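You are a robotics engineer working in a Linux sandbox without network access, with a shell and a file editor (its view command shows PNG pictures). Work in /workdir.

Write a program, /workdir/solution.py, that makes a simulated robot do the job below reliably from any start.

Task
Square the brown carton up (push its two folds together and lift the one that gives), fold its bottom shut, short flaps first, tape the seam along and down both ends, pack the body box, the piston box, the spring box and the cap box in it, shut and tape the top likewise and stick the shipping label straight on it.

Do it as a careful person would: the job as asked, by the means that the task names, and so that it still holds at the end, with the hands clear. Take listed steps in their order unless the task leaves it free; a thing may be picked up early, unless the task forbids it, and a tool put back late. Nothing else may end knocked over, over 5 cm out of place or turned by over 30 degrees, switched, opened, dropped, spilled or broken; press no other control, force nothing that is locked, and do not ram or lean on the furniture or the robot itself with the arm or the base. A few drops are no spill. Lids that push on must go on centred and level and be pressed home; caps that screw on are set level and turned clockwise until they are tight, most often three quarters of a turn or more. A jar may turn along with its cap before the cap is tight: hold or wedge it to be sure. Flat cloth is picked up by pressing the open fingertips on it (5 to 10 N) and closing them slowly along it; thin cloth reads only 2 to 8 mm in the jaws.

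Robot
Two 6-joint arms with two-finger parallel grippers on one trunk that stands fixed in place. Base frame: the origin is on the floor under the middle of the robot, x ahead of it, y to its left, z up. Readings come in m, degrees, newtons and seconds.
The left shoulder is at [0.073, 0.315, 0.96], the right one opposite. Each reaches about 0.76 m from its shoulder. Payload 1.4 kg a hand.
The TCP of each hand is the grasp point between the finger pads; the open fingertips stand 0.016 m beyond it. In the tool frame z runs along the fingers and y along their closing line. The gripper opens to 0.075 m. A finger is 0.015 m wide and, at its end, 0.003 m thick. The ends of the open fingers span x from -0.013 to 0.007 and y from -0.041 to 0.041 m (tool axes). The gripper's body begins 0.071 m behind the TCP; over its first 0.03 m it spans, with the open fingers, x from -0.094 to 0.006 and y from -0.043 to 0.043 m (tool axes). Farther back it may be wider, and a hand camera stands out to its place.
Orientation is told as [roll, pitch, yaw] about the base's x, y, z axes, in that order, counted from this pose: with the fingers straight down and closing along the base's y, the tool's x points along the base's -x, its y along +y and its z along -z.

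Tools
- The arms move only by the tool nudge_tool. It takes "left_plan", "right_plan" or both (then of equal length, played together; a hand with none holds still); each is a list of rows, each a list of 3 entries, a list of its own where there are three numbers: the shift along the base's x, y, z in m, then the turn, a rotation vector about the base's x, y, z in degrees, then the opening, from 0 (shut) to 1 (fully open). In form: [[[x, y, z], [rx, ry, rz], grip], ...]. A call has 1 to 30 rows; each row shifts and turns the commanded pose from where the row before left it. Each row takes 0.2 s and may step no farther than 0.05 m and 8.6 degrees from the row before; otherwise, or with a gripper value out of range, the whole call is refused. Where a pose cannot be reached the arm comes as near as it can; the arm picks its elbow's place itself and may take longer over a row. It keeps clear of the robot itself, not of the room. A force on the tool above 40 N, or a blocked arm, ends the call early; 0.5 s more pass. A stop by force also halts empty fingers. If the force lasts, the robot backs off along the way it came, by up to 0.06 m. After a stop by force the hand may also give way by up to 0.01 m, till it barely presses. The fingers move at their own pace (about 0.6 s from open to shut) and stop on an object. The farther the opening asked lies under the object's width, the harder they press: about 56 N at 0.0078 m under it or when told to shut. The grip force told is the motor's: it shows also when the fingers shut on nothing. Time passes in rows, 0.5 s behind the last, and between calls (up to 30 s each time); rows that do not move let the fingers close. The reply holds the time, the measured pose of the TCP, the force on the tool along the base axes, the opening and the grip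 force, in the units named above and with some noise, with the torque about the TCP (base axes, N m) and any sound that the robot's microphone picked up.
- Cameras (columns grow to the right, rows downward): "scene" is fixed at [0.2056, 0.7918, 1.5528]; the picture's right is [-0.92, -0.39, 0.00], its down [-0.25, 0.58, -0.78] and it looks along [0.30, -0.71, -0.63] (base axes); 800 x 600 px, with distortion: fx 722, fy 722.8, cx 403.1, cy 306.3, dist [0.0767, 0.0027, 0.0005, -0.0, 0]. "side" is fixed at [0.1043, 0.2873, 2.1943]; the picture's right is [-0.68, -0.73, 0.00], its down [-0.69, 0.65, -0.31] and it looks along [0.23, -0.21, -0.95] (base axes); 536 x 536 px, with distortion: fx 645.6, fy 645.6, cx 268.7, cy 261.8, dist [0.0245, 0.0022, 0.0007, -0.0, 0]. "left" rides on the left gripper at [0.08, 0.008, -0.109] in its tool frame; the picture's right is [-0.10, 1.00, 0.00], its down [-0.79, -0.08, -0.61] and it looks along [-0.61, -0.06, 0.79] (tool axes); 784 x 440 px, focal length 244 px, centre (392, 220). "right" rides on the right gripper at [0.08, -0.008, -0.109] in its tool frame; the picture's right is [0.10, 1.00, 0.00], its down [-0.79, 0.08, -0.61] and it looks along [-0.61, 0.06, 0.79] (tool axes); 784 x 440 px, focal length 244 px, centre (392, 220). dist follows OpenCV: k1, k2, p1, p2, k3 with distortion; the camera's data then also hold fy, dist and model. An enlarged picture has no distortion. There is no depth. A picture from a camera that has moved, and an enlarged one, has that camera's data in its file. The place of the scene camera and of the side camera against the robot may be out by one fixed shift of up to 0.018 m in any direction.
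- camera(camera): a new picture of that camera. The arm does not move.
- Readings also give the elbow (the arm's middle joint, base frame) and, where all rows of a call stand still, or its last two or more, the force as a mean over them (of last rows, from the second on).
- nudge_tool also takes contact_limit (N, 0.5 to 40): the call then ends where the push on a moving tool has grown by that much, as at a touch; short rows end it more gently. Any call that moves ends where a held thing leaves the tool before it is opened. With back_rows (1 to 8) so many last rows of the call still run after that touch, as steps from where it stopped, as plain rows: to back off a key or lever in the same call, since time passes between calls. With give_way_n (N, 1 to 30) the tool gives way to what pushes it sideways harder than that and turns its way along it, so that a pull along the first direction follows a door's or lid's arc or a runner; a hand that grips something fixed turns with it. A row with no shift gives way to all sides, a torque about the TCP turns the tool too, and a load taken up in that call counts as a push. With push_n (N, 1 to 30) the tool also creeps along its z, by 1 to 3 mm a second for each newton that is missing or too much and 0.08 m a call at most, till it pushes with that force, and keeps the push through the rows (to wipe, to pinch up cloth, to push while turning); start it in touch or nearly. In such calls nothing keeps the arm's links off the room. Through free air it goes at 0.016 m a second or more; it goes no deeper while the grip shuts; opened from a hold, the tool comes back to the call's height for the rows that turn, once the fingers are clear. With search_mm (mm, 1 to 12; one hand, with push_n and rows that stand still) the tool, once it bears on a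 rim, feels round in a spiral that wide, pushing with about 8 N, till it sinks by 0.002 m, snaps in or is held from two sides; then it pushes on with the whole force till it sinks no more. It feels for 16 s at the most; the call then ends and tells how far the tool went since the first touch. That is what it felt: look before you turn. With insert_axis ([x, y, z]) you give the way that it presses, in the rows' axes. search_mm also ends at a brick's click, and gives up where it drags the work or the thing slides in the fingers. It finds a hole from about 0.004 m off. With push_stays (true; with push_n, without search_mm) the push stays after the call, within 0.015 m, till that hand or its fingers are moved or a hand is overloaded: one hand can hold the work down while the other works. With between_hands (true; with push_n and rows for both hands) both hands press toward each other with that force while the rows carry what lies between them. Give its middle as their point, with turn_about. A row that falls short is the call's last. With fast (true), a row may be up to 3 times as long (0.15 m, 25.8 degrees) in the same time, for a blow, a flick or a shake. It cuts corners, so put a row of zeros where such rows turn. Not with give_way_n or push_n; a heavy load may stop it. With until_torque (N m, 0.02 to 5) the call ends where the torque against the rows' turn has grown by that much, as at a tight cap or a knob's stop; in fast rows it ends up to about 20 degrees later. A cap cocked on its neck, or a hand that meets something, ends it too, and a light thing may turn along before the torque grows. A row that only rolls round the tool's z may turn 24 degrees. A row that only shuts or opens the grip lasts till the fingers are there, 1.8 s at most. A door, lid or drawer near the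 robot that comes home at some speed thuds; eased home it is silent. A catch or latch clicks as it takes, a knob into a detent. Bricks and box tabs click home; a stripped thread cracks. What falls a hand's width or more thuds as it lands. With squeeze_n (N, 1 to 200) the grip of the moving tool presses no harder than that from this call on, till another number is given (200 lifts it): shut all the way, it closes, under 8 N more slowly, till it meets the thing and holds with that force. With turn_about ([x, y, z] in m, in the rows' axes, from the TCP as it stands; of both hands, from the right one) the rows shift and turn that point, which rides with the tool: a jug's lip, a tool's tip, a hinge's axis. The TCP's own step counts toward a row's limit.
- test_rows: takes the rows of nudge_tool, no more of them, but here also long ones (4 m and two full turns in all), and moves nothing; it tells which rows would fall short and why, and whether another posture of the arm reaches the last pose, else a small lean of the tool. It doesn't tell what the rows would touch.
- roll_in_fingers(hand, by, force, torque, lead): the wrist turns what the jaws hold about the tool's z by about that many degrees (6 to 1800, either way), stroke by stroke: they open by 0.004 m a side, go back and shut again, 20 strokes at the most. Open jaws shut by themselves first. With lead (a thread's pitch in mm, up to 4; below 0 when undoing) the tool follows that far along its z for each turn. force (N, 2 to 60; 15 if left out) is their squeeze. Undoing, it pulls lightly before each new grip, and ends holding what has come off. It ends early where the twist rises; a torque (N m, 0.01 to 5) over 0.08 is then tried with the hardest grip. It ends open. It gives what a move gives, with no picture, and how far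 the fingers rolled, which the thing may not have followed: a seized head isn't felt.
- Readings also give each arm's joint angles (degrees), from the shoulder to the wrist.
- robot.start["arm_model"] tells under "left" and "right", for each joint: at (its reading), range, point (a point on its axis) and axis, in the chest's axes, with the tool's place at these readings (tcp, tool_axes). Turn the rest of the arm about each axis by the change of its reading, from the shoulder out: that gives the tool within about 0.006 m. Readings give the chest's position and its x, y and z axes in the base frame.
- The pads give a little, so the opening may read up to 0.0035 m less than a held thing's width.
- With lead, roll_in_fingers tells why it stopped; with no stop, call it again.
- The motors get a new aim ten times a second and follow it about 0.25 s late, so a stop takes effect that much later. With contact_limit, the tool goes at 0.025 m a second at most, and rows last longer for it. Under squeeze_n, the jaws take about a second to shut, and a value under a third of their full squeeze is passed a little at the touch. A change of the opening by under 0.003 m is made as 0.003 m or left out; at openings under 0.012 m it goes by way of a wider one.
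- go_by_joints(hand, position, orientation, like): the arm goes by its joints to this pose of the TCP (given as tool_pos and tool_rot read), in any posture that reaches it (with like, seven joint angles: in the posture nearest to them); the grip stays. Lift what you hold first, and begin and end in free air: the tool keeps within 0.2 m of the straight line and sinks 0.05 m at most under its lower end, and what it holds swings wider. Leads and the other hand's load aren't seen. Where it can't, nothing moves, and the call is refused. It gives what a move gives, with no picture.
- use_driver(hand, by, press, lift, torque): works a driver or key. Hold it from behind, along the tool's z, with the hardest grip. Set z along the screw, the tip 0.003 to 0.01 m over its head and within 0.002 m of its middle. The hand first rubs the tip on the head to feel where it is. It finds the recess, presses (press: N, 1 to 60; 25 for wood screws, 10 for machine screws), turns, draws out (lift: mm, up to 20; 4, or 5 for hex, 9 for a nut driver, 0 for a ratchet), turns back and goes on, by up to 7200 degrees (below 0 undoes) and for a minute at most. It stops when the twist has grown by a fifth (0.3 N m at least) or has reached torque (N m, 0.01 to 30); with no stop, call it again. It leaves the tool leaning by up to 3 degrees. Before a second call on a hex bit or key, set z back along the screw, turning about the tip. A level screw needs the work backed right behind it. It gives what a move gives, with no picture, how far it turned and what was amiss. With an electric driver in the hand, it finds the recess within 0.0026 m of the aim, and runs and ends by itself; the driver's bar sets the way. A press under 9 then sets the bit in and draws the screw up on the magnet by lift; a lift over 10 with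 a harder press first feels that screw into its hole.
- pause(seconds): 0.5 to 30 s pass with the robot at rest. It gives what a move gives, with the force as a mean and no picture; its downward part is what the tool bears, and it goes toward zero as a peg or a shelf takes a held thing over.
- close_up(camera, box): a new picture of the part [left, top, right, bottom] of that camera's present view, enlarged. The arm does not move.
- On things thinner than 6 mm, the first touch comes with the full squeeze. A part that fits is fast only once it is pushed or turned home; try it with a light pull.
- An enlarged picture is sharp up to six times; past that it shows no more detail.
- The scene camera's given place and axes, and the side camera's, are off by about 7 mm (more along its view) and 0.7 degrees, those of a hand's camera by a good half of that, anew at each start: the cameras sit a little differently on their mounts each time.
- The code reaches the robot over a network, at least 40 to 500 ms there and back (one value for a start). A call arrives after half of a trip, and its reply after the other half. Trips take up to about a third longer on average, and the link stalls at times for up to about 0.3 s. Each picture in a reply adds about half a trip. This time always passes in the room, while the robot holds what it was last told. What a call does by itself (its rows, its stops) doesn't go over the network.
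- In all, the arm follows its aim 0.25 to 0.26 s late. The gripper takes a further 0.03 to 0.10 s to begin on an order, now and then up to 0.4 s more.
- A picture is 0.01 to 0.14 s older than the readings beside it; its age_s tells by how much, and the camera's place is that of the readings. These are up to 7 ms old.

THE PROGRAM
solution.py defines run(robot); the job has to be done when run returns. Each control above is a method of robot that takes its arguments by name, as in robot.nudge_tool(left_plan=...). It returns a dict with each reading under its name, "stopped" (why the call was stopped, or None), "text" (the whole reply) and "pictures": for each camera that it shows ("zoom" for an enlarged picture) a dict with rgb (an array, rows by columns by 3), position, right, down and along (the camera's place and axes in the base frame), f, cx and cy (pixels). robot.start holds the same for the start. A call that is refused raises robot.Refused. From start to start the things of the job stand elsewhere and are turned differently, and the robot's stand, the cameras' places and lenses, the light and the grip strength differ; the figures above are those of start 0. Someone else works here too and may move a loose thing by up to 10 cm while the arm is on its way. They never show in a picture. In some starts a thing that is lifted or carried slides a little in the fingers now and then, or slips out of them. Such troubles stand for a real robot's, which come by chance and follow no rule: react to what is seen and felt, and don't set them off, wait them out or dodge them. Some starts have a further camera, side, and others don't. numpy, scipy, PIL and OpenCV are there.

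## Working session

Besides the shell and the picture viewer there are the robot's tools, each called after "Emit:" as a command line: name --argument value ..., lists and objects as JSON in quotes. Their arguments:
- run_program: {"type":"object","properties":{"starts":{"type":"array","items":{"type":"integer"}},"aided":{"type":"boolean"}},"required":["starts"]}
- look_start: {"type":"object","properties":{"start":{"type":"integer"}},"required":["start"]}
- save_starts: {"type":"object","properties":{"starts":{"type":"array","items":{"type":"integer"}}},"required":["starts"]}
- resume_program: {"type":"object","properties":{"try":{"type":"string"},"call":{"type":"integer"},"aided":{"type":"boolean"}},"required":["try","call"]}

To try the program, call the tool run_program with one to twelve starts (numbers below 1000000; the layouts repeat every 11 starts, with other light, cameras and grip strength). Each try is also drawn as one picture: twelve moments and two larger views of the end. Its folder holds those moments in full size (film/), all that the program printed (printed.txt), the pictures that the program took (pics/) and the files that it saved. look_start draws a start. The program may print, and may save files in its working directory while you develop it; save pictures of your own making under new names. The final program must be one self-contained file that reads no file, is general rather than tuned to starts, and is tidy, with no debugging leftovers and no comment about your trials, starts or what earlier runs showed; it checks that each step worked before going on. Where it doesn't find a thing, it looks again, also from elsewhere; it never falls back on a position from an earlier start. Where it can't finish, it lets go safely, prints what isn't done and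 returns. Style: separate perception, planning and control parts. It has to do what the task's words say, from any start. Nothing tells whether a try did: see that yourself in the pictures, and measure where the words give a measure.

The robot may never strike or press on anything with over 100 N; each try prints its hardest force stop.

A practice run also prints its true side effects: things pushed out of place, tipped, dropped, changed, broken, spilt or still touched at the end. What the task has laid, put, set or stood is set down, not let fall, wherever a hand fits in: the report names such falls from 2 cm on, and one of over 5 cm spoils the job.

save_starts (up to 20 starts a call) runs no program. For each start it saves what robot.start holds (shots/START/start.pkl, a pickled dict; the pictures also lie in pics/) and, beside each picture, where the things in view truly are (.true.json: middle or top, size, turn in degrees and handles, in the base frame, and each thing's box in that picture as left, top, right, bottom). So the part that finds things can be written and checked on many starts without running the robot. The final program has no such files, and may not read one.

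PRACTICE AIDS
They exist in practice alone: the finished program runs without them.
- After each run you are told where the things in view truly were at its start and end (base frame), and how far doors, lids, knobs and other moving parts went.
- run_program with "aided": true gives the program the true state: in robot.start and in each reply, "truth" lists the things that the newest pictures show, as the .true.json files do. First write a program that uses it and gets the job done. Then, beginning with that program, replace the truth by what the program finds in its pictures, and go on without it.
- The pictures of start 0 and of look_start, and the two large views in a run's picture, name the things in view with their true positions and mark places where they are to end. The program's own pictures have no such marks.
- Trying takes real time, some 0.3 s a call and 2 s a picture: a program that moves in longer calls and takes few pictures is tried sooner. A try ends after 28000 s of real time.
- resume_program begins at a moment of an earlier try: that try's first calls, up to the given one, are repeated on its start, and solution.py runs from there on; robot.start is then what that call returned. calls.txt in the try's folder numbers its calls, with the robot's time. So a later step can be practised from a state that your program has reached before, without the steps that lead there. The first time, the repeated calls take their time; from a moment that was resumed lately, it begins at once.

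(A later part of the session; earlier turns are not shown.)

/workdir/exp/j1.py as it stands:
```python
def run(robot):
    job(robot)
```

View /workdir/tmp/m.png

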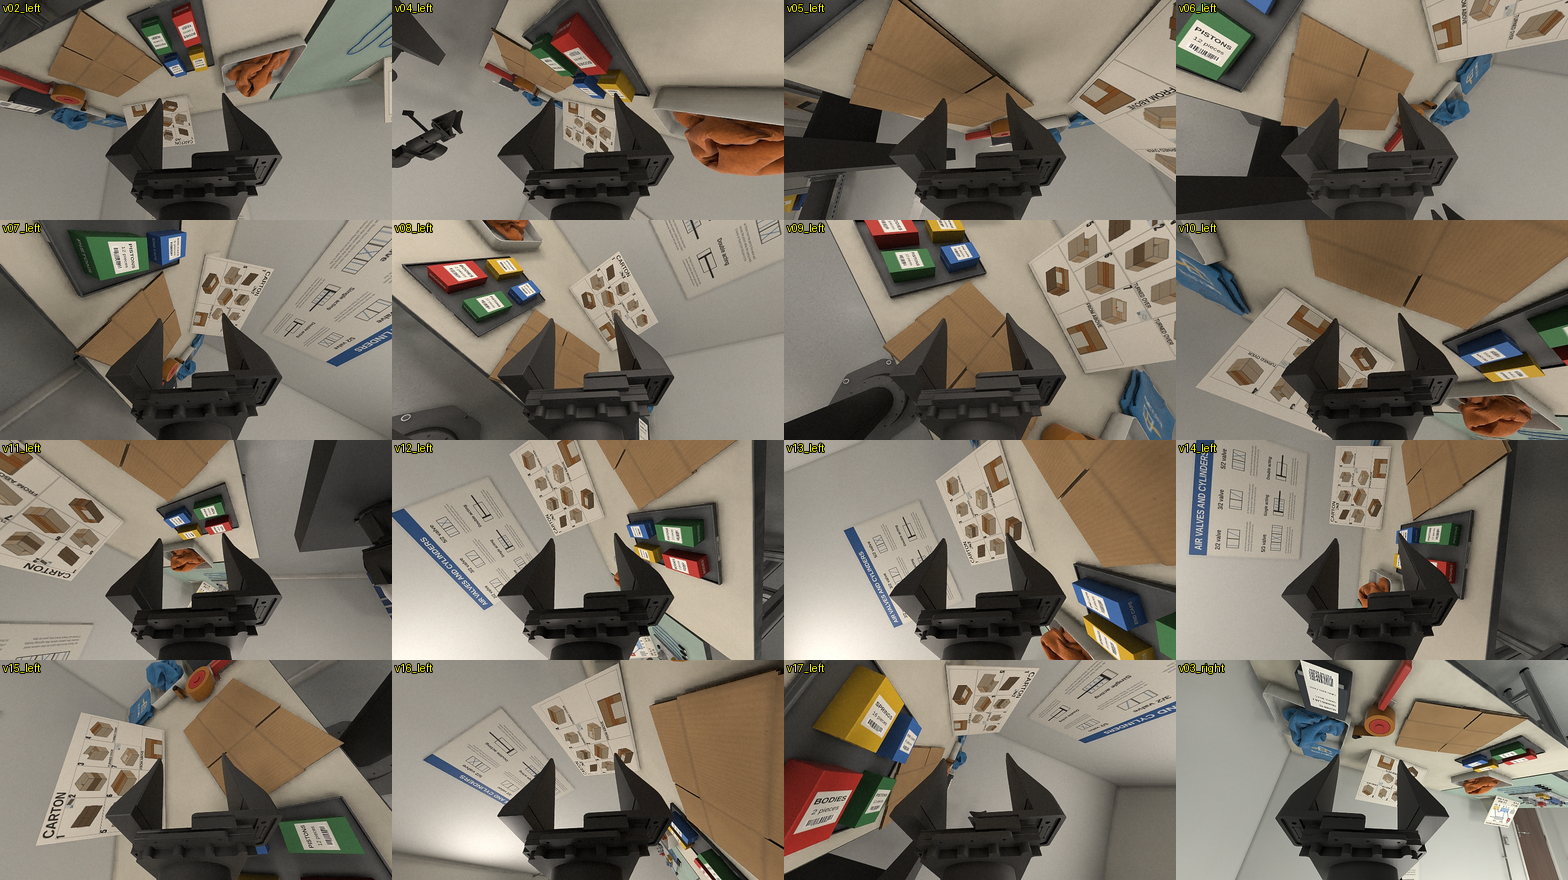

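```bash
cd /workdir && wc -l src/*.py tools/* exp/m1.py exp/j1.py 2>/dev/null && cat src/vision.py src/world_dev.py
```

```text
   217 src/control.py
    89 src/dev.py
   205 src/geom.py
    10 src/keys.py
    49 src/model.py
   776 src/plan.py
   188 src/space.py
   560 src/steps.py
   189 src/vision.py
    70 src/world_dev.py
     4 tools/blog.sh
    33 tools/dry.py
     4 tools/dryall.sh
    13 tools/fitk.py
     4 tools/last.sh
    24 tools/lib.py
     3 tools/mk.sh
    15 tools/mont.py
    12 tools/off.py
    26 tools/rect.py
     4 tools/sum.sh
    30 exp/m1.py
     2 exp/j1.py
  2527 total


# ---------------------------------------------------------------------------
# Perception: pictures and outlines
# ---------------------------------------------------------------------------

# Colours by their tint (log red/green, log green/blue, against white): hue in degrees, its tolerance, strength range.
COLOURS = {'card': (55, 17, 0.19, 0.53), 'tape': (56, 11, 0.54, 1.3), 'red': (3, 20, 0.42, 3), 'green': (146, 28, 0.27, 3),
           'yellow': (79, 11, 0.5, 3), 'blue': (-132, 28, 0.3, 3)}


def ramp(values, width):
    return np.clip(values / width + 0.5, 0, 1)


class View:
    """A picture, with the place and axes (right, down, along) of its camera."""

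    def __init__(self, picture, pose=None, white=None):
        self.rgb = np.ascontiguousarray(picture['rgb'])
        self.pose = pose or Pose(picture['position'], nearest_axes(np.array([picture[k] for k in ('right', 'down', 'along')], float).T))
        self.focus = vec(picture['f'], picture.get('fy', picture['f']))
        self.centre = vec(picture['cx'], picture['cy'])
        self.bend = (list(picture.get('dist', ())) + [0.0] * 4)[:4]
        self.size = vec(*self.rgb.shape[1::-1])
        logs = np.log(cv2.GaussianBlur(self.rgb.astype(np.float32), (0, 0), 0.6) + 6)
        tint = np.dstack([logs[..., 0] - logs[..., 1], logs[..., 1] - logs[..., 2], logs.mean(axis=2)])
        self.white = self._white(tint[::4, ::4].reshape(-1, 3)) if white is None else white
        self.tint = tint - self.white.astype(np.float32)
        self._shares = {}

    @staticmethod
    def _white(tints):
        """The tint of the plain, light surfaces that fill much of any picture."""
        light = tints[tints[:, 2] > np.percentile(tints[:, 2], 40)]
        white = np.zeros(3)
        for limit in (0.3, 0.2, 0.12):
            near = light[np.hypot(*(light[:, :2] - white[:2]).T) < limit]
            white = np.median(near, axis=0) if len(near) > 20 else white
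        return white

    def share(self, colour):
        """How much each pixel is of this colour, from 0 to 1."""
        if colour not in self._shares:
            a, b, light = np.moveaxis(self.tint, 2, 0)
            strength = np.hypot(a, b)
            if colour == 'dark':
                share = ramp(-0.62 - light, 0.3) * ramp(0.2 - strength, 0.1)
            elif colour == 'white':
                share = ramp(light + 0.45, 0.3) * ramp(0.19 - strength, 0.15)
            elif colour == 'brown':
                share = np.minimum(self.share('card') + self.share('tape'), 1)
            else:
                hue, spread, weakest, strongest = COLOURS[colour]
                off = np.abs(wrap(np.degrees(np.arctan2(b, a)) - hue))
                share = ramp(spread - off, 8) * ramp(strength - weakest, 0.7 * weakest) * ramp(strongest - strength, 0.1)
            self._shares[colour] = share.astype(np.float32)
        return self._shares[colour]

    def project(self, points, pose=None):
        pose = pose or self.pose
        local = (np.atleast_2d(points) - pose.p) @ pose.R
        flat = local[:, :2] / np.maximum(local[:, 2:], 0.01)
        if self.bend[0]:
            square = np.minimum((flat ** 2).sum(axis=1, keepdims=True), 2)
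            flat = flat * (1 + self.bend[0] * square + self.bend[1] * square ** 2)
        return self.centre + self.focus * flat

    def rays(self, pixels):
        bent = flat = (np.atleast_2d(pixels) - self.centre) / self.focus
        for _ in range(4 if self.bend[0] else 0):
            square = (flat ** 2).sum(axis=1, keepdims=True)
            flat = bent / (1 + self.bend[0] * square + self.bend[1] * square ** 2)
        rays = np.column_stack([flat, np.ones(len(flat))]) @ self.pose.R.T
        return rays / np.linalg.norm(rays, axis=1, keepdims=True)

    def lookup(self, image, pixels):
        """The image's values at these places (rows by columns by 2); not a number beyond its border."""
        return cv2.remap(image, pixels.astype(np.float32), None, cv2.INTER_LINEAR, borderValue=np.nan)


def nearest_axes(matrix):
    u, _, v = np.linalg.svd(matrix)
    return u @ v


def hits(boxes, eye, rays):
    """How far each ray goes till it meets each block (blocks by rays); infinite where it misses."""
    axes = np.array([box.frame.R for box in boxes])
    halves = np.array([box.half for box in boxes])[:, None]
    start = (eye - np.array([box.frame.p for box in boxes]))[:, None] @ axes
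    slope = rays @ axes + 1e-12
    a, b = (-halves - start) / slope, (halves - start) / slope
    near, far = np.minimum(a, b).max(axis=2), np.maximum(a, b).min(axis=2)
    return np.where((near <= far) & (far > 0), near, np.inf)


def hidden(spheres, eye, points):
    """Which of the points lie behind any of the spheres."""
    if spheres is None:
        return np.zeros(len(points), bool)
    spheres = spheres[np.linalg.norm(spheres[:, :3] - eye, axis=1) > spheres[:, 3] + 0.02]
    reach = np.linalg.norm(points - eye, axis=1, keepdims=True)
    along = np.clip((points - eye) / reach @ (spheres[:, :3] - eye).T, 0, reach)
    nearest = eye + along[..., None] * ((points - eye) / reach)[:, None]
    return (np.linalg.norm(nearest - spheres[:, :3], axis=2) < spheres[:, 3] + 0.004).any(axis=1)


def rims(box, eye, spacing):
    """Points along the edges that outline a block from the eye, with their directions, in the block's axes."""
    local = (eye - box.frame.p) @ box.frame.R
    points, directions = [], []
    for k in range(3):
        i, j = (k + 1) % 3, (k + 2) % 3
        n = int(2 * box.half[k] / spacing)
        for si, sj in itertools.product((-1, 1), repeat=2):
            if n and (si * local[i] > box.half[i]) != (sj * local[j] > box.half[j]):
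                row = np.zeros((n, 3))
                row[:, i], row[:, j], row[:, k] = si * box.half[i], sj * box.half[j], ((np.arange(n) + 0.5) * 2 / n - 1) * box.half[k]
                points.append(row)
                directions.append(np.tile(np.eye(3)[k], (n, 1)))
    return (np.vstack(points), np.vstack(directions)) if points else (np.zeros((0, 3)), np.zeros((0, 3)))


class Matches:
    """Points on the outlines of coloured blocks, each with the place where a view shows that outline."""

    def __init__(self, view, parts, reach, spheres=None, spacing=0.008):
        boxes, eye = [box for box, _ in parts], view.pose.p
        found = [(i, *rims(box, eye, spacing)) for i, (box, colour) in enumerate(parts) if colour]
        index = np.concatenate([np.full(len(local), i) for i, local, _ in found])
        local = np.vstack([local for _, local, _ in found])
        points = self._placed(boxes, index, local)
        tangents = self._placed(boxes, index, local + 1e-3 * np.vstack([along for _, _, along in found]))
        pixels = view.project(points)
        normals = (view.project(tangents) - pixels) @ [[0, 1], [-1, 0]]
        normals /= np.linalg.norm(normals, axis=1, keepdims=True) + 1e-12
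        outward = ((pixels - view.project(np.array([box.frame.p for box in boxes]))[index]) * normals).sum(axis=1)
        normals *= np.where(outward < 0, -1, 1)[:, None]
        colours = np.array([colour or '' for _, colour in parts])
        distance = np.linalg.norm(points - eye, axis=1)
        keep = (points - eye) @ view.pose.R[:, 2] > 0.03
        keep &= hits(boxes, eye, (points - eye) / distance[:, None]).min(axis=0) > distance - 0.003
        for beyond in (1.5, 4.0):
            behind = hits(boxes, eye, view.rays(pixels + beyond * normals))
            keep &= np.isinf(behind.min(axis=0)) | (colours[behind.argmin(axis=0)] != colours[index])
        keep &= ~hidden(spheres, eye, points) & np.all((pixels > 2) & (pixels < view.size - 3), axis=1)
        self.expected = keep.sum()
        shift, quality = np.zeros(len(points)), np.zeros(len(points))
        for colour in set(colours[index[keep]]):
            chosen = keep & (colours[index] == colour)
            shift[chosen], quality[chosen] = self._search(view, colour, pixels[chosen], normals[chosen], reach)
        keep &= quality > 0.4
        self.view, self.index, self.local, self.normals = view, index[keep], local[keep], normals[keep]
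        self.targets = (pixels + shift[:, None] * normals)[keep]

    @staticmethod
    def _placed(boxes, index, local):
        axes, middles = np.array([box.frame.R for box in boxes]), np.array([box.frame.p for box in boxes])
        return np.einsum('nij,nj->ni', axes[index], local) + middles[index]

    @staticmethod
    def _search(view, colour, pixels, normals, reach):
        """Where along each normal the colour ends, and how clearly."""
        depth = int(np.clip(reach / 2, 2, 6))
        steps = np.arange(-round(reach) - depth, round(reach) + depth + 1)
        profile = view.lookup(view.share(colour), pixels[:, None] + steps[:, None] * normals[:, None])
        kernel = np.r_[np.ones(depth), 0, -np.ones(depth)] / depth
        drop = np.nan_to_num(np.lib.stride_tricks.sliding_window_view(profile, len(kernel), axis=1) @ kernel)
        offsets = steps[depth:-depth]
        top = (drop * (1 - 0.4 * np.abs(offsets) / reach)).argmax(axis=1)
        near = np.maximum(drop, 0) ** 2 * (np.abs(np.arange(len(offsets)) - top[:, None]) <= 2)
        return near @ offsets / (near.sum(axis=1) + 1e-9), drop[np.arange(len(top)), top]

    def misses(self, parts, pose=None):
        """How far, in pixels, the outlines of these parts lie from the places found."""
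        points = self._placed([box for box, _ in parts], self.index, self.local)
        return ((self.view.project(points, pose) - self.targets) * self.normals).sum(axis=1)


def solve(misses, start, spread, centre, scale, rounds=4):
    """Robust least squares: parameters that make the misses small, drawn weakly toward `centre`."""
    values = np.array(start, float)
    for _ in range(rounds):
        now = misses(values)
        slope = np.array([(misses(values + 1e-3 * step) - now) / 1e-3 for step in np.diag(spread)]).T
        weighted = slope.T / (1 + (now / scale) ** 2) / (4 * max(scale, 1.5) ** 2)
        values = values - spread * np.linalg.solve(weighted @ slope + np.eye(len(values)), weighted @ now + (values - centre) / spread)
    return values


class World:
    """Development stand-in for perception: the truth."""
    GUN = {0: (0.595, -0.225, 0), 7: (0.467, -0.293, 0), 9: (0.535, -0.29, 0)}
    OFFSETS = {5: ([0, 0, -.35, .95, -.3, .5], [.4, .3, 0, -.9, .65, -1.7]), 3: ([.5, -.3, .5, .4, 1.3, 1], [.3, -.6, .8, -2.3, -1.2, -1.8])}

    def __init__(self, n):
        L = dict(_LAYOUT[n % 11]); L.setdefault('grey goods tray', {'centre': np.mean([L[k]['centre'] for k in GOODS], 0) - (0, 0, 0.017), 'yaw': -90}); P = lambda k: Pose(L[k]['centre'], rot(Z, L[k]['yaw']))
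        self.n = n
        self.tray, self.label = P('grey goods tray'), P('shipping label')
        self.goods = {k: P(k) for k in GOODS}
        self.gun = P('red tape gun') if 'red tape gun' in L else Pose((*self.GUN[n % 11][:2], 0.769), rot(Z, self.GUN[n % 11][2]))
        self.carton, self.opening, self.flaps = P('brown carton'), 2.0, {}
        self.edge = self.tray.p[0] - 0.16; self.gun_home = self.gun

    def fixtures(self):
        x, y = self.tray.p[0], self.label.p[1]
        board = Box(Pose((x + 0.25, self.tray.p[1] - 0.30, TABLE_Z), rot(Y, 25)) * Pose((0.05, 0, 0.18)), (0.05, 0.26, 0.19))
        return TRUNK + [board, Box(self.tray, TRAY_HALF), Box(self.label * Pose((0, 0.013, -0.0375)), FEEDER_HALF + (0, 0.013, 0)),
                        Box(Pose((x + 0.215, self.tray.p[1] - 0.645 - 0.15, TABLE_Z)), (0.125, 0.15, 0.08)), Box(Pose((0.5, y - 0.22 - 0.2, 1.0)), (1, 0.2, 1))]

    def clutter(self, gun=True):
        return self.fixtures() + [Box(pose, GOODS_HALF) for pose in self.goods.values()] + (gun_boxes(self.gun) if gun and self.gun else [])

    def carton_boxes(self):
        return list(carton_boxes(self.carton, self.opening, self.flaps).values())

    def room(self, gun=True):
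        return Room([TABLE] + self.clutter(gun) + self.carton_boxes())

    def see_gun(self, arms):
        for cam in ('side', 'scene', 'right'):
            F = {t['name']: t for t in arms.robot.camera(camera=cam).get('truth') or []}
            if DRY: return
            if 'red tape gun' in F:
                t = F['red tape gun']; log('   gun', t['centre'], t['yaw'], t['tilt'], 'expected', self.gun and self.gun.p, self.gun and round(heading(self.gun.R[:, 0])))
                if self.gun: self.gun = Pose(t['centre'], rot(Z, t['yaw']))
                return

    def standing(self):
        return abs(self.carton.R[2, 1]) > 0.7

    def see_goods(self, arms):
        F = {t['name']: t for t in arms.robot.camera(camera='side').get('truth') or []}
        if DRY: return
        for k in GOODS:
            if k in F:
                t = F[k]
                if k in self.goods and np.linalg.norm(self.goods[k].p - t['centre']) > 0.0005: log('   goods', k, t['centre'], t['yaw'], t['tilt'])
                self.goods[k] = Pose(t['centre'], rot(Z, t['yaw']))

    def see_carton(self, arms):
        r = arms.robot.camera(camera='side')
        if DRY: self.opening = 90 if self.opening > 2 or arms.goal["left"][1][2] < -10 else 2; return
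        F = {t['name'].replace('brown carton ', ''): t for t in r['truth']}
        if 'left wall' in T: self.opening = T['left wall']['now']
        if 'left wall' not in F and 'back wall' in F: self.opening = 180 - F['back wall']['now']
        for w in ('front', 'back', 'left', 'right'):
            for e, name in ((-1, 'bottom'), (1, 'top')):
                if '%s %s flap' % (w, name) in T: self.flaps[w, e] = T['%s %s flap' % (w, name)]['now']
        B = carton_boxes(Pose(), self.opening, self.flaps); a, b = [], []
        for k, box in B.items():
            name = 'brown carton' if k == 'front' else k + ' wall' if isinstance(k, str) else '%s %s flap' % (k[0], 'top' if k[1] > 0 else 'bottom')
            if name in F: a.append(box.frame.p); b.append(F[name]['centre'])
        a, b = np.array(a), np.array(b)
        u, _, v = np.linalg.svd((b - b.mean(0)).T @ (a - a.mean(0))); R = u @ np.diag([1, 1, np.linalg.det(u @ v)]) @ v
        self.carton = Pose(b.mean(0) - R @ a.mean(0), R)
        log('   carton', self.carton.p, 'x', R[:, 0].round(2), 'y', R[:, 1].round(2), 'open %.0f' % self.opening, ' '.join('%s%s=%.0f' % (w.replace('back', 'k')[0], 'bt'[e > 0], v) for (w, e), v in sorted(self.flaps.items(), key=lambda i: i[0][::-1]) if abs(v) > 1.5), 'n', len(a), 'fit %.4f' % np.abs(self.carton * a - b).max())
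DRY = os.getcwd().endswith('dry')
```

```bash
cd /workdir && cat src/geom.py src/model.py tools/lib.py exp/m1.py exp/s1.py
```

```text
import itertools
import math
import numpy as np
import cv2
from scipy.spatial.transform import Rotation

# ---------------------------------------------------------------------------
# Geometry
# ---------------------------------------------------------------------------

X, Y, Z = np.eye(3)
TOOL_DOWN = np.diag([-1.0, 1.0, -1.0])


def vec(*values):
    return np.array(values, float)


def unit(v):
    v = np.asarray(v, float)
    return v / math.sqrt(v @ v)


def cross(a, b):
    return vec(a[1] * b[2] - a[2] * b[1], a[2] * b[0] - a[0] * b[2], a[0] * b[1] - a[1] * b[0])


def rot(axis, degrees):
    return cv2.Rodrigues(unit(axis) * math.radians(degrees))[0]


def rotvec(matrix):
    """Rotation vector of a matrix, in degrees."""
    return np.degrees(Rotation.from_matrix(matrix).as_rotvec())


def from_rotvec(degrees):
    return cv2.Rodrigues(np.radians(np.asarray(degrees, float)))[0]


def wrap(degrees, period=360.0):
    return (degrees + period / 2) % period - period / 2


def heading(v):
    return math.degrees(math.atan2(v[1], v[0]))


def level(degrees):
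    return vec(math.cos(math.radians(degrees)), math.sin(math.radians(degrees)), 0)


class Pose:
    """A rigid placement: position p and rotation matrix R."""

    def __init__(self, p=(0, 0, 0), R=None):
        self.p = np.array(p, float)
        self.R = np.eye(3) if R is None else np.array(R, float)

    def __mul__(self, other):
        if isinstance(other, Pose):
            return Pose(self.p + self.R @ other.p, self.R @ other.R)
        return np.asarray(other, float) @ self.R.T + self.p

    def inv(self):
        return Pose(-self.R.T @ self.p, self.R.T)

    def shifted(self, shift):
        return Pose(self.p + np.asarray(shift, float), self.R)

    def backed(self, distance):
        """The same pose, drawn back along its own z."""
        return self.shifted(-distance * self.R[:, 2])

    def turned(self, axis, degrees, about=None):
        turn = rot(axis, degrees)
        about = self.p if about is None else np.asarray(about, float)
        return Pose(about + turn @ (self.p - about), turn @ self.R)

    def toward(self, other, share):
        turn = from_rotvec(share * rotvec(other.R @ self.R.T))
        return Pose(self.p + share * (other.p - self.p), turn @ self.R)

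    def gap(self, other):
        """Distance (m) and angle (degrees) to another pose."""
        return np.linalg.norm(other.p - self.p), np.linalg.norm(rotvec(other.R @ self.R.T))

    def __repr__(self):
        return 'Pose(%s, %s)' % (np.round(self.p, 4).tolist(), np.round(to_rpy(self.R), 1).tolist())


def nudged(pose, values):
    """A pose shifted by the first three values and turned by the rotation vector in the last three."""
    return Pose(pose.p + values[:3], from_rotvec(values[3:6]) @ pose.R)


def from_rpy(rpy):
    return Rotation.from_euler('xyz', rpy, degrees=True).as_matrix() @ TOOL_DOWN


def to_rpy(R):
    return Rotation.from_matrix(R @ TOOL_DOWN).as_euler('xyz', degrees=True)


def axes_zx(z, x):
    """Axes with this z, and x as near to the given direction as it can be."""
    z = unit(z)
    x = unit(np.asarray(x, float) - z * np.dot(x, z))
    return np.column_stack([x, cross(z, x), z])


def axes_zy(z, y):
    z = unit(z)
    y = unit(np.asarray(y, float) - z * np.dot(y, z))
    return np.column_stack([cross(y, z), y, z])


def aim(yaw, lean=0.0, roll=0.0):
    """Tool axes: fingers down, then leaning out by `lean` toward `yaw`, rolled about their own line."""
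    return rot(Z, yaw) @ rot(Y, -lean) @ TOOL_DOWN @ rot(Z, roll)


# ---------------------------------------------------------------------------
# Kinematics
# ---------------------------------------------------------------------------

SIDE = {'left': 1.0, 'right': -1.0}
OTHER = {'left': 'right', 'right': 'left'}
SHOULDER_Z = 0.96
UPPER_ARM, FOREARM, FOREARM_RISE, WRIST, HAND, FINGER_OFFSET = 0.264, 0.245, 0.06, 0.074, 0.1663, 0.044
JOINT_RANGE = np.array([[-148, 173], [-88, 118], [2, 175], [-88, 88], [2, 178], [-118, 118]], float)


def arm_base(hand):
    return vec(0.06, 0.3 * SIDE[hand], SHOULDER_Z)


def chain(hand, q):
    """The tool's pose, and a point on each joint's axis with that axis, at these joint angles."""
    side = SIDE[hand]
    yaw, upper, fore, pitch = np.radians([-side * q[0], q[1], q[1] + q[2] - 90, q[1] + q[2] + q[3] - 90])
    out, across = vec(math.cos(yaw), math.sin(yaw), 0), vec(-math.sin(yaw), math.cos(yaw), 0)

    def ahead(angle):
        return math.cos(angle) * out - math.sin(angle) * Z

    def above(angle):
        return math.sin(angle) * out + math.cos(angle) * Z

    shoulder = arm_base(hand) + 0.02 * out
    elbow = shoulder + UPPER_ARM * above(upper)
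    forearm = elbow + FOREARM * ahead(fore) + FOREARM_RISE * above(fore)
    along, up = ahead(pitch), above(pitch)
    wrist = forearm + WRIST * along
    swing, roll = math.radians(side * (q[4] - 90)), math.radians(-side * q[5])
    z = math.cos(swing) * along + math.sin(swing) * across
    sideways = math.cos(swing) * across - math.sin(swing) * along
    x = math.sin(roll) * sideways - math.cos(roll) * up
    y = math.cos(roll) * sideways + math.sin(roll) * up
    tool = Pose(wrist + HAND * z + FINGER_OFFSET * x, np.array([x, y, z]).T)
    points = np.array([arm_base(hand), shoulder, elbow, forearm, wrist, wrist])
    return tool, points, np.array([-side * Z, across, across, across, side * up, -side * z])


def forward(hand, q):
    return chain(hand, q)[0]


def inverse(hand, pose):
    """Joint angles (elbow up) for a tool pose, and their least distance from a limit in degrees."""
    side = SIDE[hand]
    w = pose.p - FINGER_OFFSET * pose.R[:, 0] - HAND * pose.R[:, 2] - arm_base(hand)
    yaw = math.atan2(w[1], w[0])
    c, s = math.cos(yaw), math.sin(yaw)
    local = np.array([[c, s, 0], [-s, c, 0], [0, 0, 1]]) @ pose.R
    z = local[:, 2]
    swing = math.asin(max(-1.0, min(1.0, z[1])))
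    pitch = math.atan2(-z[2], z[0])
    if pitch < -math.pi / 2:
        pitch += 2 * math.pi
    r = math.hypot(w[0], w[1]) - 0.02 - WRIST * math.cos(pitch)
    h = w[2] + WRIST * math.sin(pitch)
    fore = math.hypot(FOREARM, FOREARM_RISE)
    cosine = (r * r + h * h - UPPER_ARM ** 2 - fore ** 2) / (2 * UPPER_ARM * fore)
    bend = math.acos(max(-1.0, min(1.0, cosine)))
    q2 = math.atan2(r, h) - math.atan2(fore * math.sin(bend), UPPER_ARM + fore * math.cos(bend))
    q3 = bend + math.atan2(FOREARM_RISE, FOREARM)
    q4 = pitch - q2 - (q3 - math.pi / 2)
    down = vec(-math.sin(pitch), 0, -math.cos(pitch))
    roll = math.atan2(np.dot(cross(down, local[:, 0]), z), np.dot(down, local[:, 0]))
    q = np.degrees([-side * yaw, q2, q3, q4, math.pi / 2 + side * swing, -side * roll])
    q[3] = wrap(q[3])
    margin = min(np.min(q - JOINT_RANGE[:, 0]), np.min(JOINT_RANGE[:, 1] - q), math.degrees(bend) - 8)
    if cosine > 1:
        margin = min(margin, -8 - 200 * (cosine - 1))
    return q, margin


JOINT_STIFFNESS = np.array([80.0, 80.0, 80.0, 10.0, 10.0, 10.0])


def jacobian(hand, q, point):
    """Shift of a point fixed in the tool (rows 0-2) and turn (rows 3-5) for each radian of each joint."""
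    tool, points, axes = chain(hand, q)
    return np.vstack([np.cross(axes, tool * point - points).T, axes.T])


# ---------------------------------------------------------------------------
# The things of the job
# ---------------------------------------------------------------------------

CARD = 0.004
LENGTH, WIDTH, DEPTH, FLAP = 0.21, 0.15, 0.096, 0.076
SHORT_INSET, SHORT_GAP = 0.004, 0.003
GOODS = {'body box': 'red', 'piston box': 'green', 'spring box': 'yellow', 'cap box': 'blue'}
GOODS_HALF = vec(0.024, 0.044, 0.017)


def wall_frames(opening):
    """Each wall's middle on its inner face, in the carton's axes: x round the tube, y along it, z inward.

    The carton's axes lie in the middle of its front wall, whose bottom flap is at -y and whose inside faces +z."""
    up = vec(math.cos(math.radians(opening)), 0, math.sin(math.radians(opening)))
    a, b = vec(-LENGTH / 2, 0, CARD / 2), vec(LENGTH / 2, 0, CARD / 2)
    return {'front': Pose((a + b) / 2), 'right': Pose(b + WIDTH / 2 * up, rot(Y, -opening)),
            'back': Pose((a + b) / 2 + WIDTH * up, rot(Y, 180)), 'left': Pose(a + WIDTH / 2 * up, rot(Y, 180 - opening))}


def carton_boxes(pose, opening, flaps):
    """The walls and flaps as blocks. `flaps` gives the inward fold of each (wall, end); the bottom end is -1."""
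    boxes = {}
    for wall, frame in wall_frames(opening).items():
        short = wall in ('left', 'right')
        half_span, half_depth = (WIDTH if short else LENGTH) / 2, DEPTH / 2 - SHORT_INSET * short
        frame = pose * frame
        boxes[wall] = Box(frame * Pose((0, 0, -CARD / 2)), (half_span, half_depth, CARD / 2))
        for end in (-1, 1):
            hinge = frame * Pose((0, end * half_depth, 0), rot(X, end * flaps.get((wall, end), 0.0)))
            boxes[wall, end] = Box(hinge * Pose((0, end * FLAP / 2, -CARD / 2)), (half_span - SHORT_GAP * short, FLAP / 2, CARD / 2))
    return boxes


TRAY_HALF = vec(0.095, 0.125, 0.0055)
FEEDER_HALF = vec(0.06, 0.059, 0.0375)
LABEL_HALF = vec(0.038, 0.057, 0.0003)
GUN_HEIGHT = 0.029
ROLL, ROLLER, HANDLE = vec(0.03, 0.008, 0), vec(0.142, -0.052, 0), vec(-0.093, -0.015, 0)


def gun_boxes(pose):
    """The tape gun as blocks. Its axes: x from the handle to the nose, z along the axle of the roll."""
    roll = [Box(Pose(ROLL, rot(Z, angle)), (0.052, 0.030, GUN_HEIGHT)) for angle in (0, 60, 120)]
    nose = Box(Pose((0.115, -0.032, 0), rot(Z, -35)), (0.045, 0.015, GUN_HEIGHT))
    return [box.moved(pose) for box in roll + [nose, Box(Pose(HANDLE), (0.0625, 0.011, 0.017))]]
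import pickle, json, glob, sys, os
exec(''.join(open('/workdir/src/%s.py' % n).read() for n in ('geom', 'space', 'vision', 'model') if os.path.exists('/workdir/src/%s.py' % n)))
np.set_printoptions(precision=3, suppress=True, linewidth=170)
def loadshot(f):
    d = pickle.load(open(f[:-4] + '.pkl', 'rb')); d['pic']['rgb'] = cv2.imread(f)[:, :, ::-1]; return d
def truths(n):
    T = {}
    for k in [k for k in range(20) if k % 11 == n % 11]:
        for f in glob.glob(f'/workdir/shots/{k}/pics/*.true.json'):
            for t in json.load(open(f))['things']: T[t['name'].replace('brown carton ', '')] = t
    return T
def draw(view, parts, im=None, col=(255, 0, 255)):
    im = view.rgb.copy() if im is None else im
    for box, c in parts:
        if c:
            P = box.frame * rims(box, view.pose.p, 0.004)[0]
            for u, v in view.project(P[(P - view.pose.p) @ view.pose.R[:, 2] > 0.03]):
                if 0 <= u < im.shape[1] - 1 and 0 <= v < im.shape[0] - 1: im[int(v + .5), int(u + .5)] = col
    return im
def sheet(ims, cols, w, out='/workdir/tmp/m.png'):
    h = max(int(i.shape[0] * w / i.shape[1]) for i in ims)
    ims = [cv2.resize(np.ascontiguousarray(i), (w, int(i.shape[0] * w / i.shape[1])), interpolation=cv2.INTER_AREA) for i in ims]
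    ims = [np.pad(i, ((0, h - i.shape[0]), (0, 0), (0, 0))) for i in ims]; ims += [ims[0] * 0] * (-len(ims) % cols)
    cv2.imwrite(out, np.vstack([np.hstack(ims[i:i + cols]) for i in range(0, len(ims), cols)])[:, :, ::-1])
CP = []
def begin(robot, resume=None):
    robot = Counted(robot); arms = Arms(robot)
    if resume:
        S = restore(*resume, arms); P = S['packer']; P.arms = arms
    else:
        n = which(robot); world = World(n); P = Packer(arms, world)
        if n % 11 in World.OFFSETS: arms.offset = dict(zip(SIDE, map(np.array, World.OFFSETS[n % 11])))
    WORLD.append(P.world)
    def cp(name):
        del P.arms; checkpoint(name, arms, {'packer': P}); P.arms = arms
    CP[:] = [cp]
    return P, arms, P.world, cp
def peek(P, hand, target, eye, name, radius=0.09):
    arms = P.arms
    arms.travel(P.world.room(), **{hand: plan_look(P.world.room(), hand, target, eye, arms.shape(hand))})
    _CAMS[hand] = arms.picture(hand); zoom(arms, hand, target, radius, name)
def peek_tape(P):
    rim = rim_of(P.world.carton)[0]
    peek(P, 'left', rim * vec(0.11, 0, -0.02), rim * vec(0.22, -0.10, 0.08), 'near')
    peek(P, 'left', rim * vec(-0.11, 0, -0.02), rim * vec(-0.19, -0.14, 0.08), 'far')
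def job(robot, resume=None, first=0, last=None):
    go(begin(robot, resume)[0], first, last)
def go(P, first=0, last=None):
    names = [name for name, _ in P.steps()]
    try:
        for name, step in P.steps()[names.index(first) if first else 0:names.index(last) + 1 if last else None]:
            t = time.process_time(); step(); CP[0](name); log('   cpu', time.process_time() - t)
    except (Failed, AssertionError) as e:
        log('!! FAILED', e)
def run(robot):
    P, arms, world, cp = begin(robot)
    arms.offset = {h: np.zeros(6) for h in SIDE}; k = [0]
    def snap(*cams):
        for cam in cams:
            r = arms.robot.camera(camera=cam); pic = r['pictures'][cam]
            if not k[0]: log(list(r), list(pic))
            if 'left_tool_pos' in r:
                log('   creep', *[(1000 * np.subtract(r[h + '_tool_pos'], arms.reading[h + '_tool_pos'])).round(1) for h in SIDE]); arms.reading = r
            keep(arms, pic, 'v%02d_%s' % (k[0], cam)); k[0] += 1
    fixed = [c for c in ('scene', 'side') if c in robot.start['pictures']]
    try:
        arms.travel(world.room(), **REST); snap(*fixed, 'left', 'right')
        for hand in SIDE:
            for i, pose in enumerate(plan_survey(world, hand, arms.joints(hand), 14)):
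                arms.travel(world.room(), **{hand: pose}); snap(hand)
            arms.travel(world.room(), **{hand: REST[hand]})
    except Failed as e:
        log('!! FAILED', e)
```

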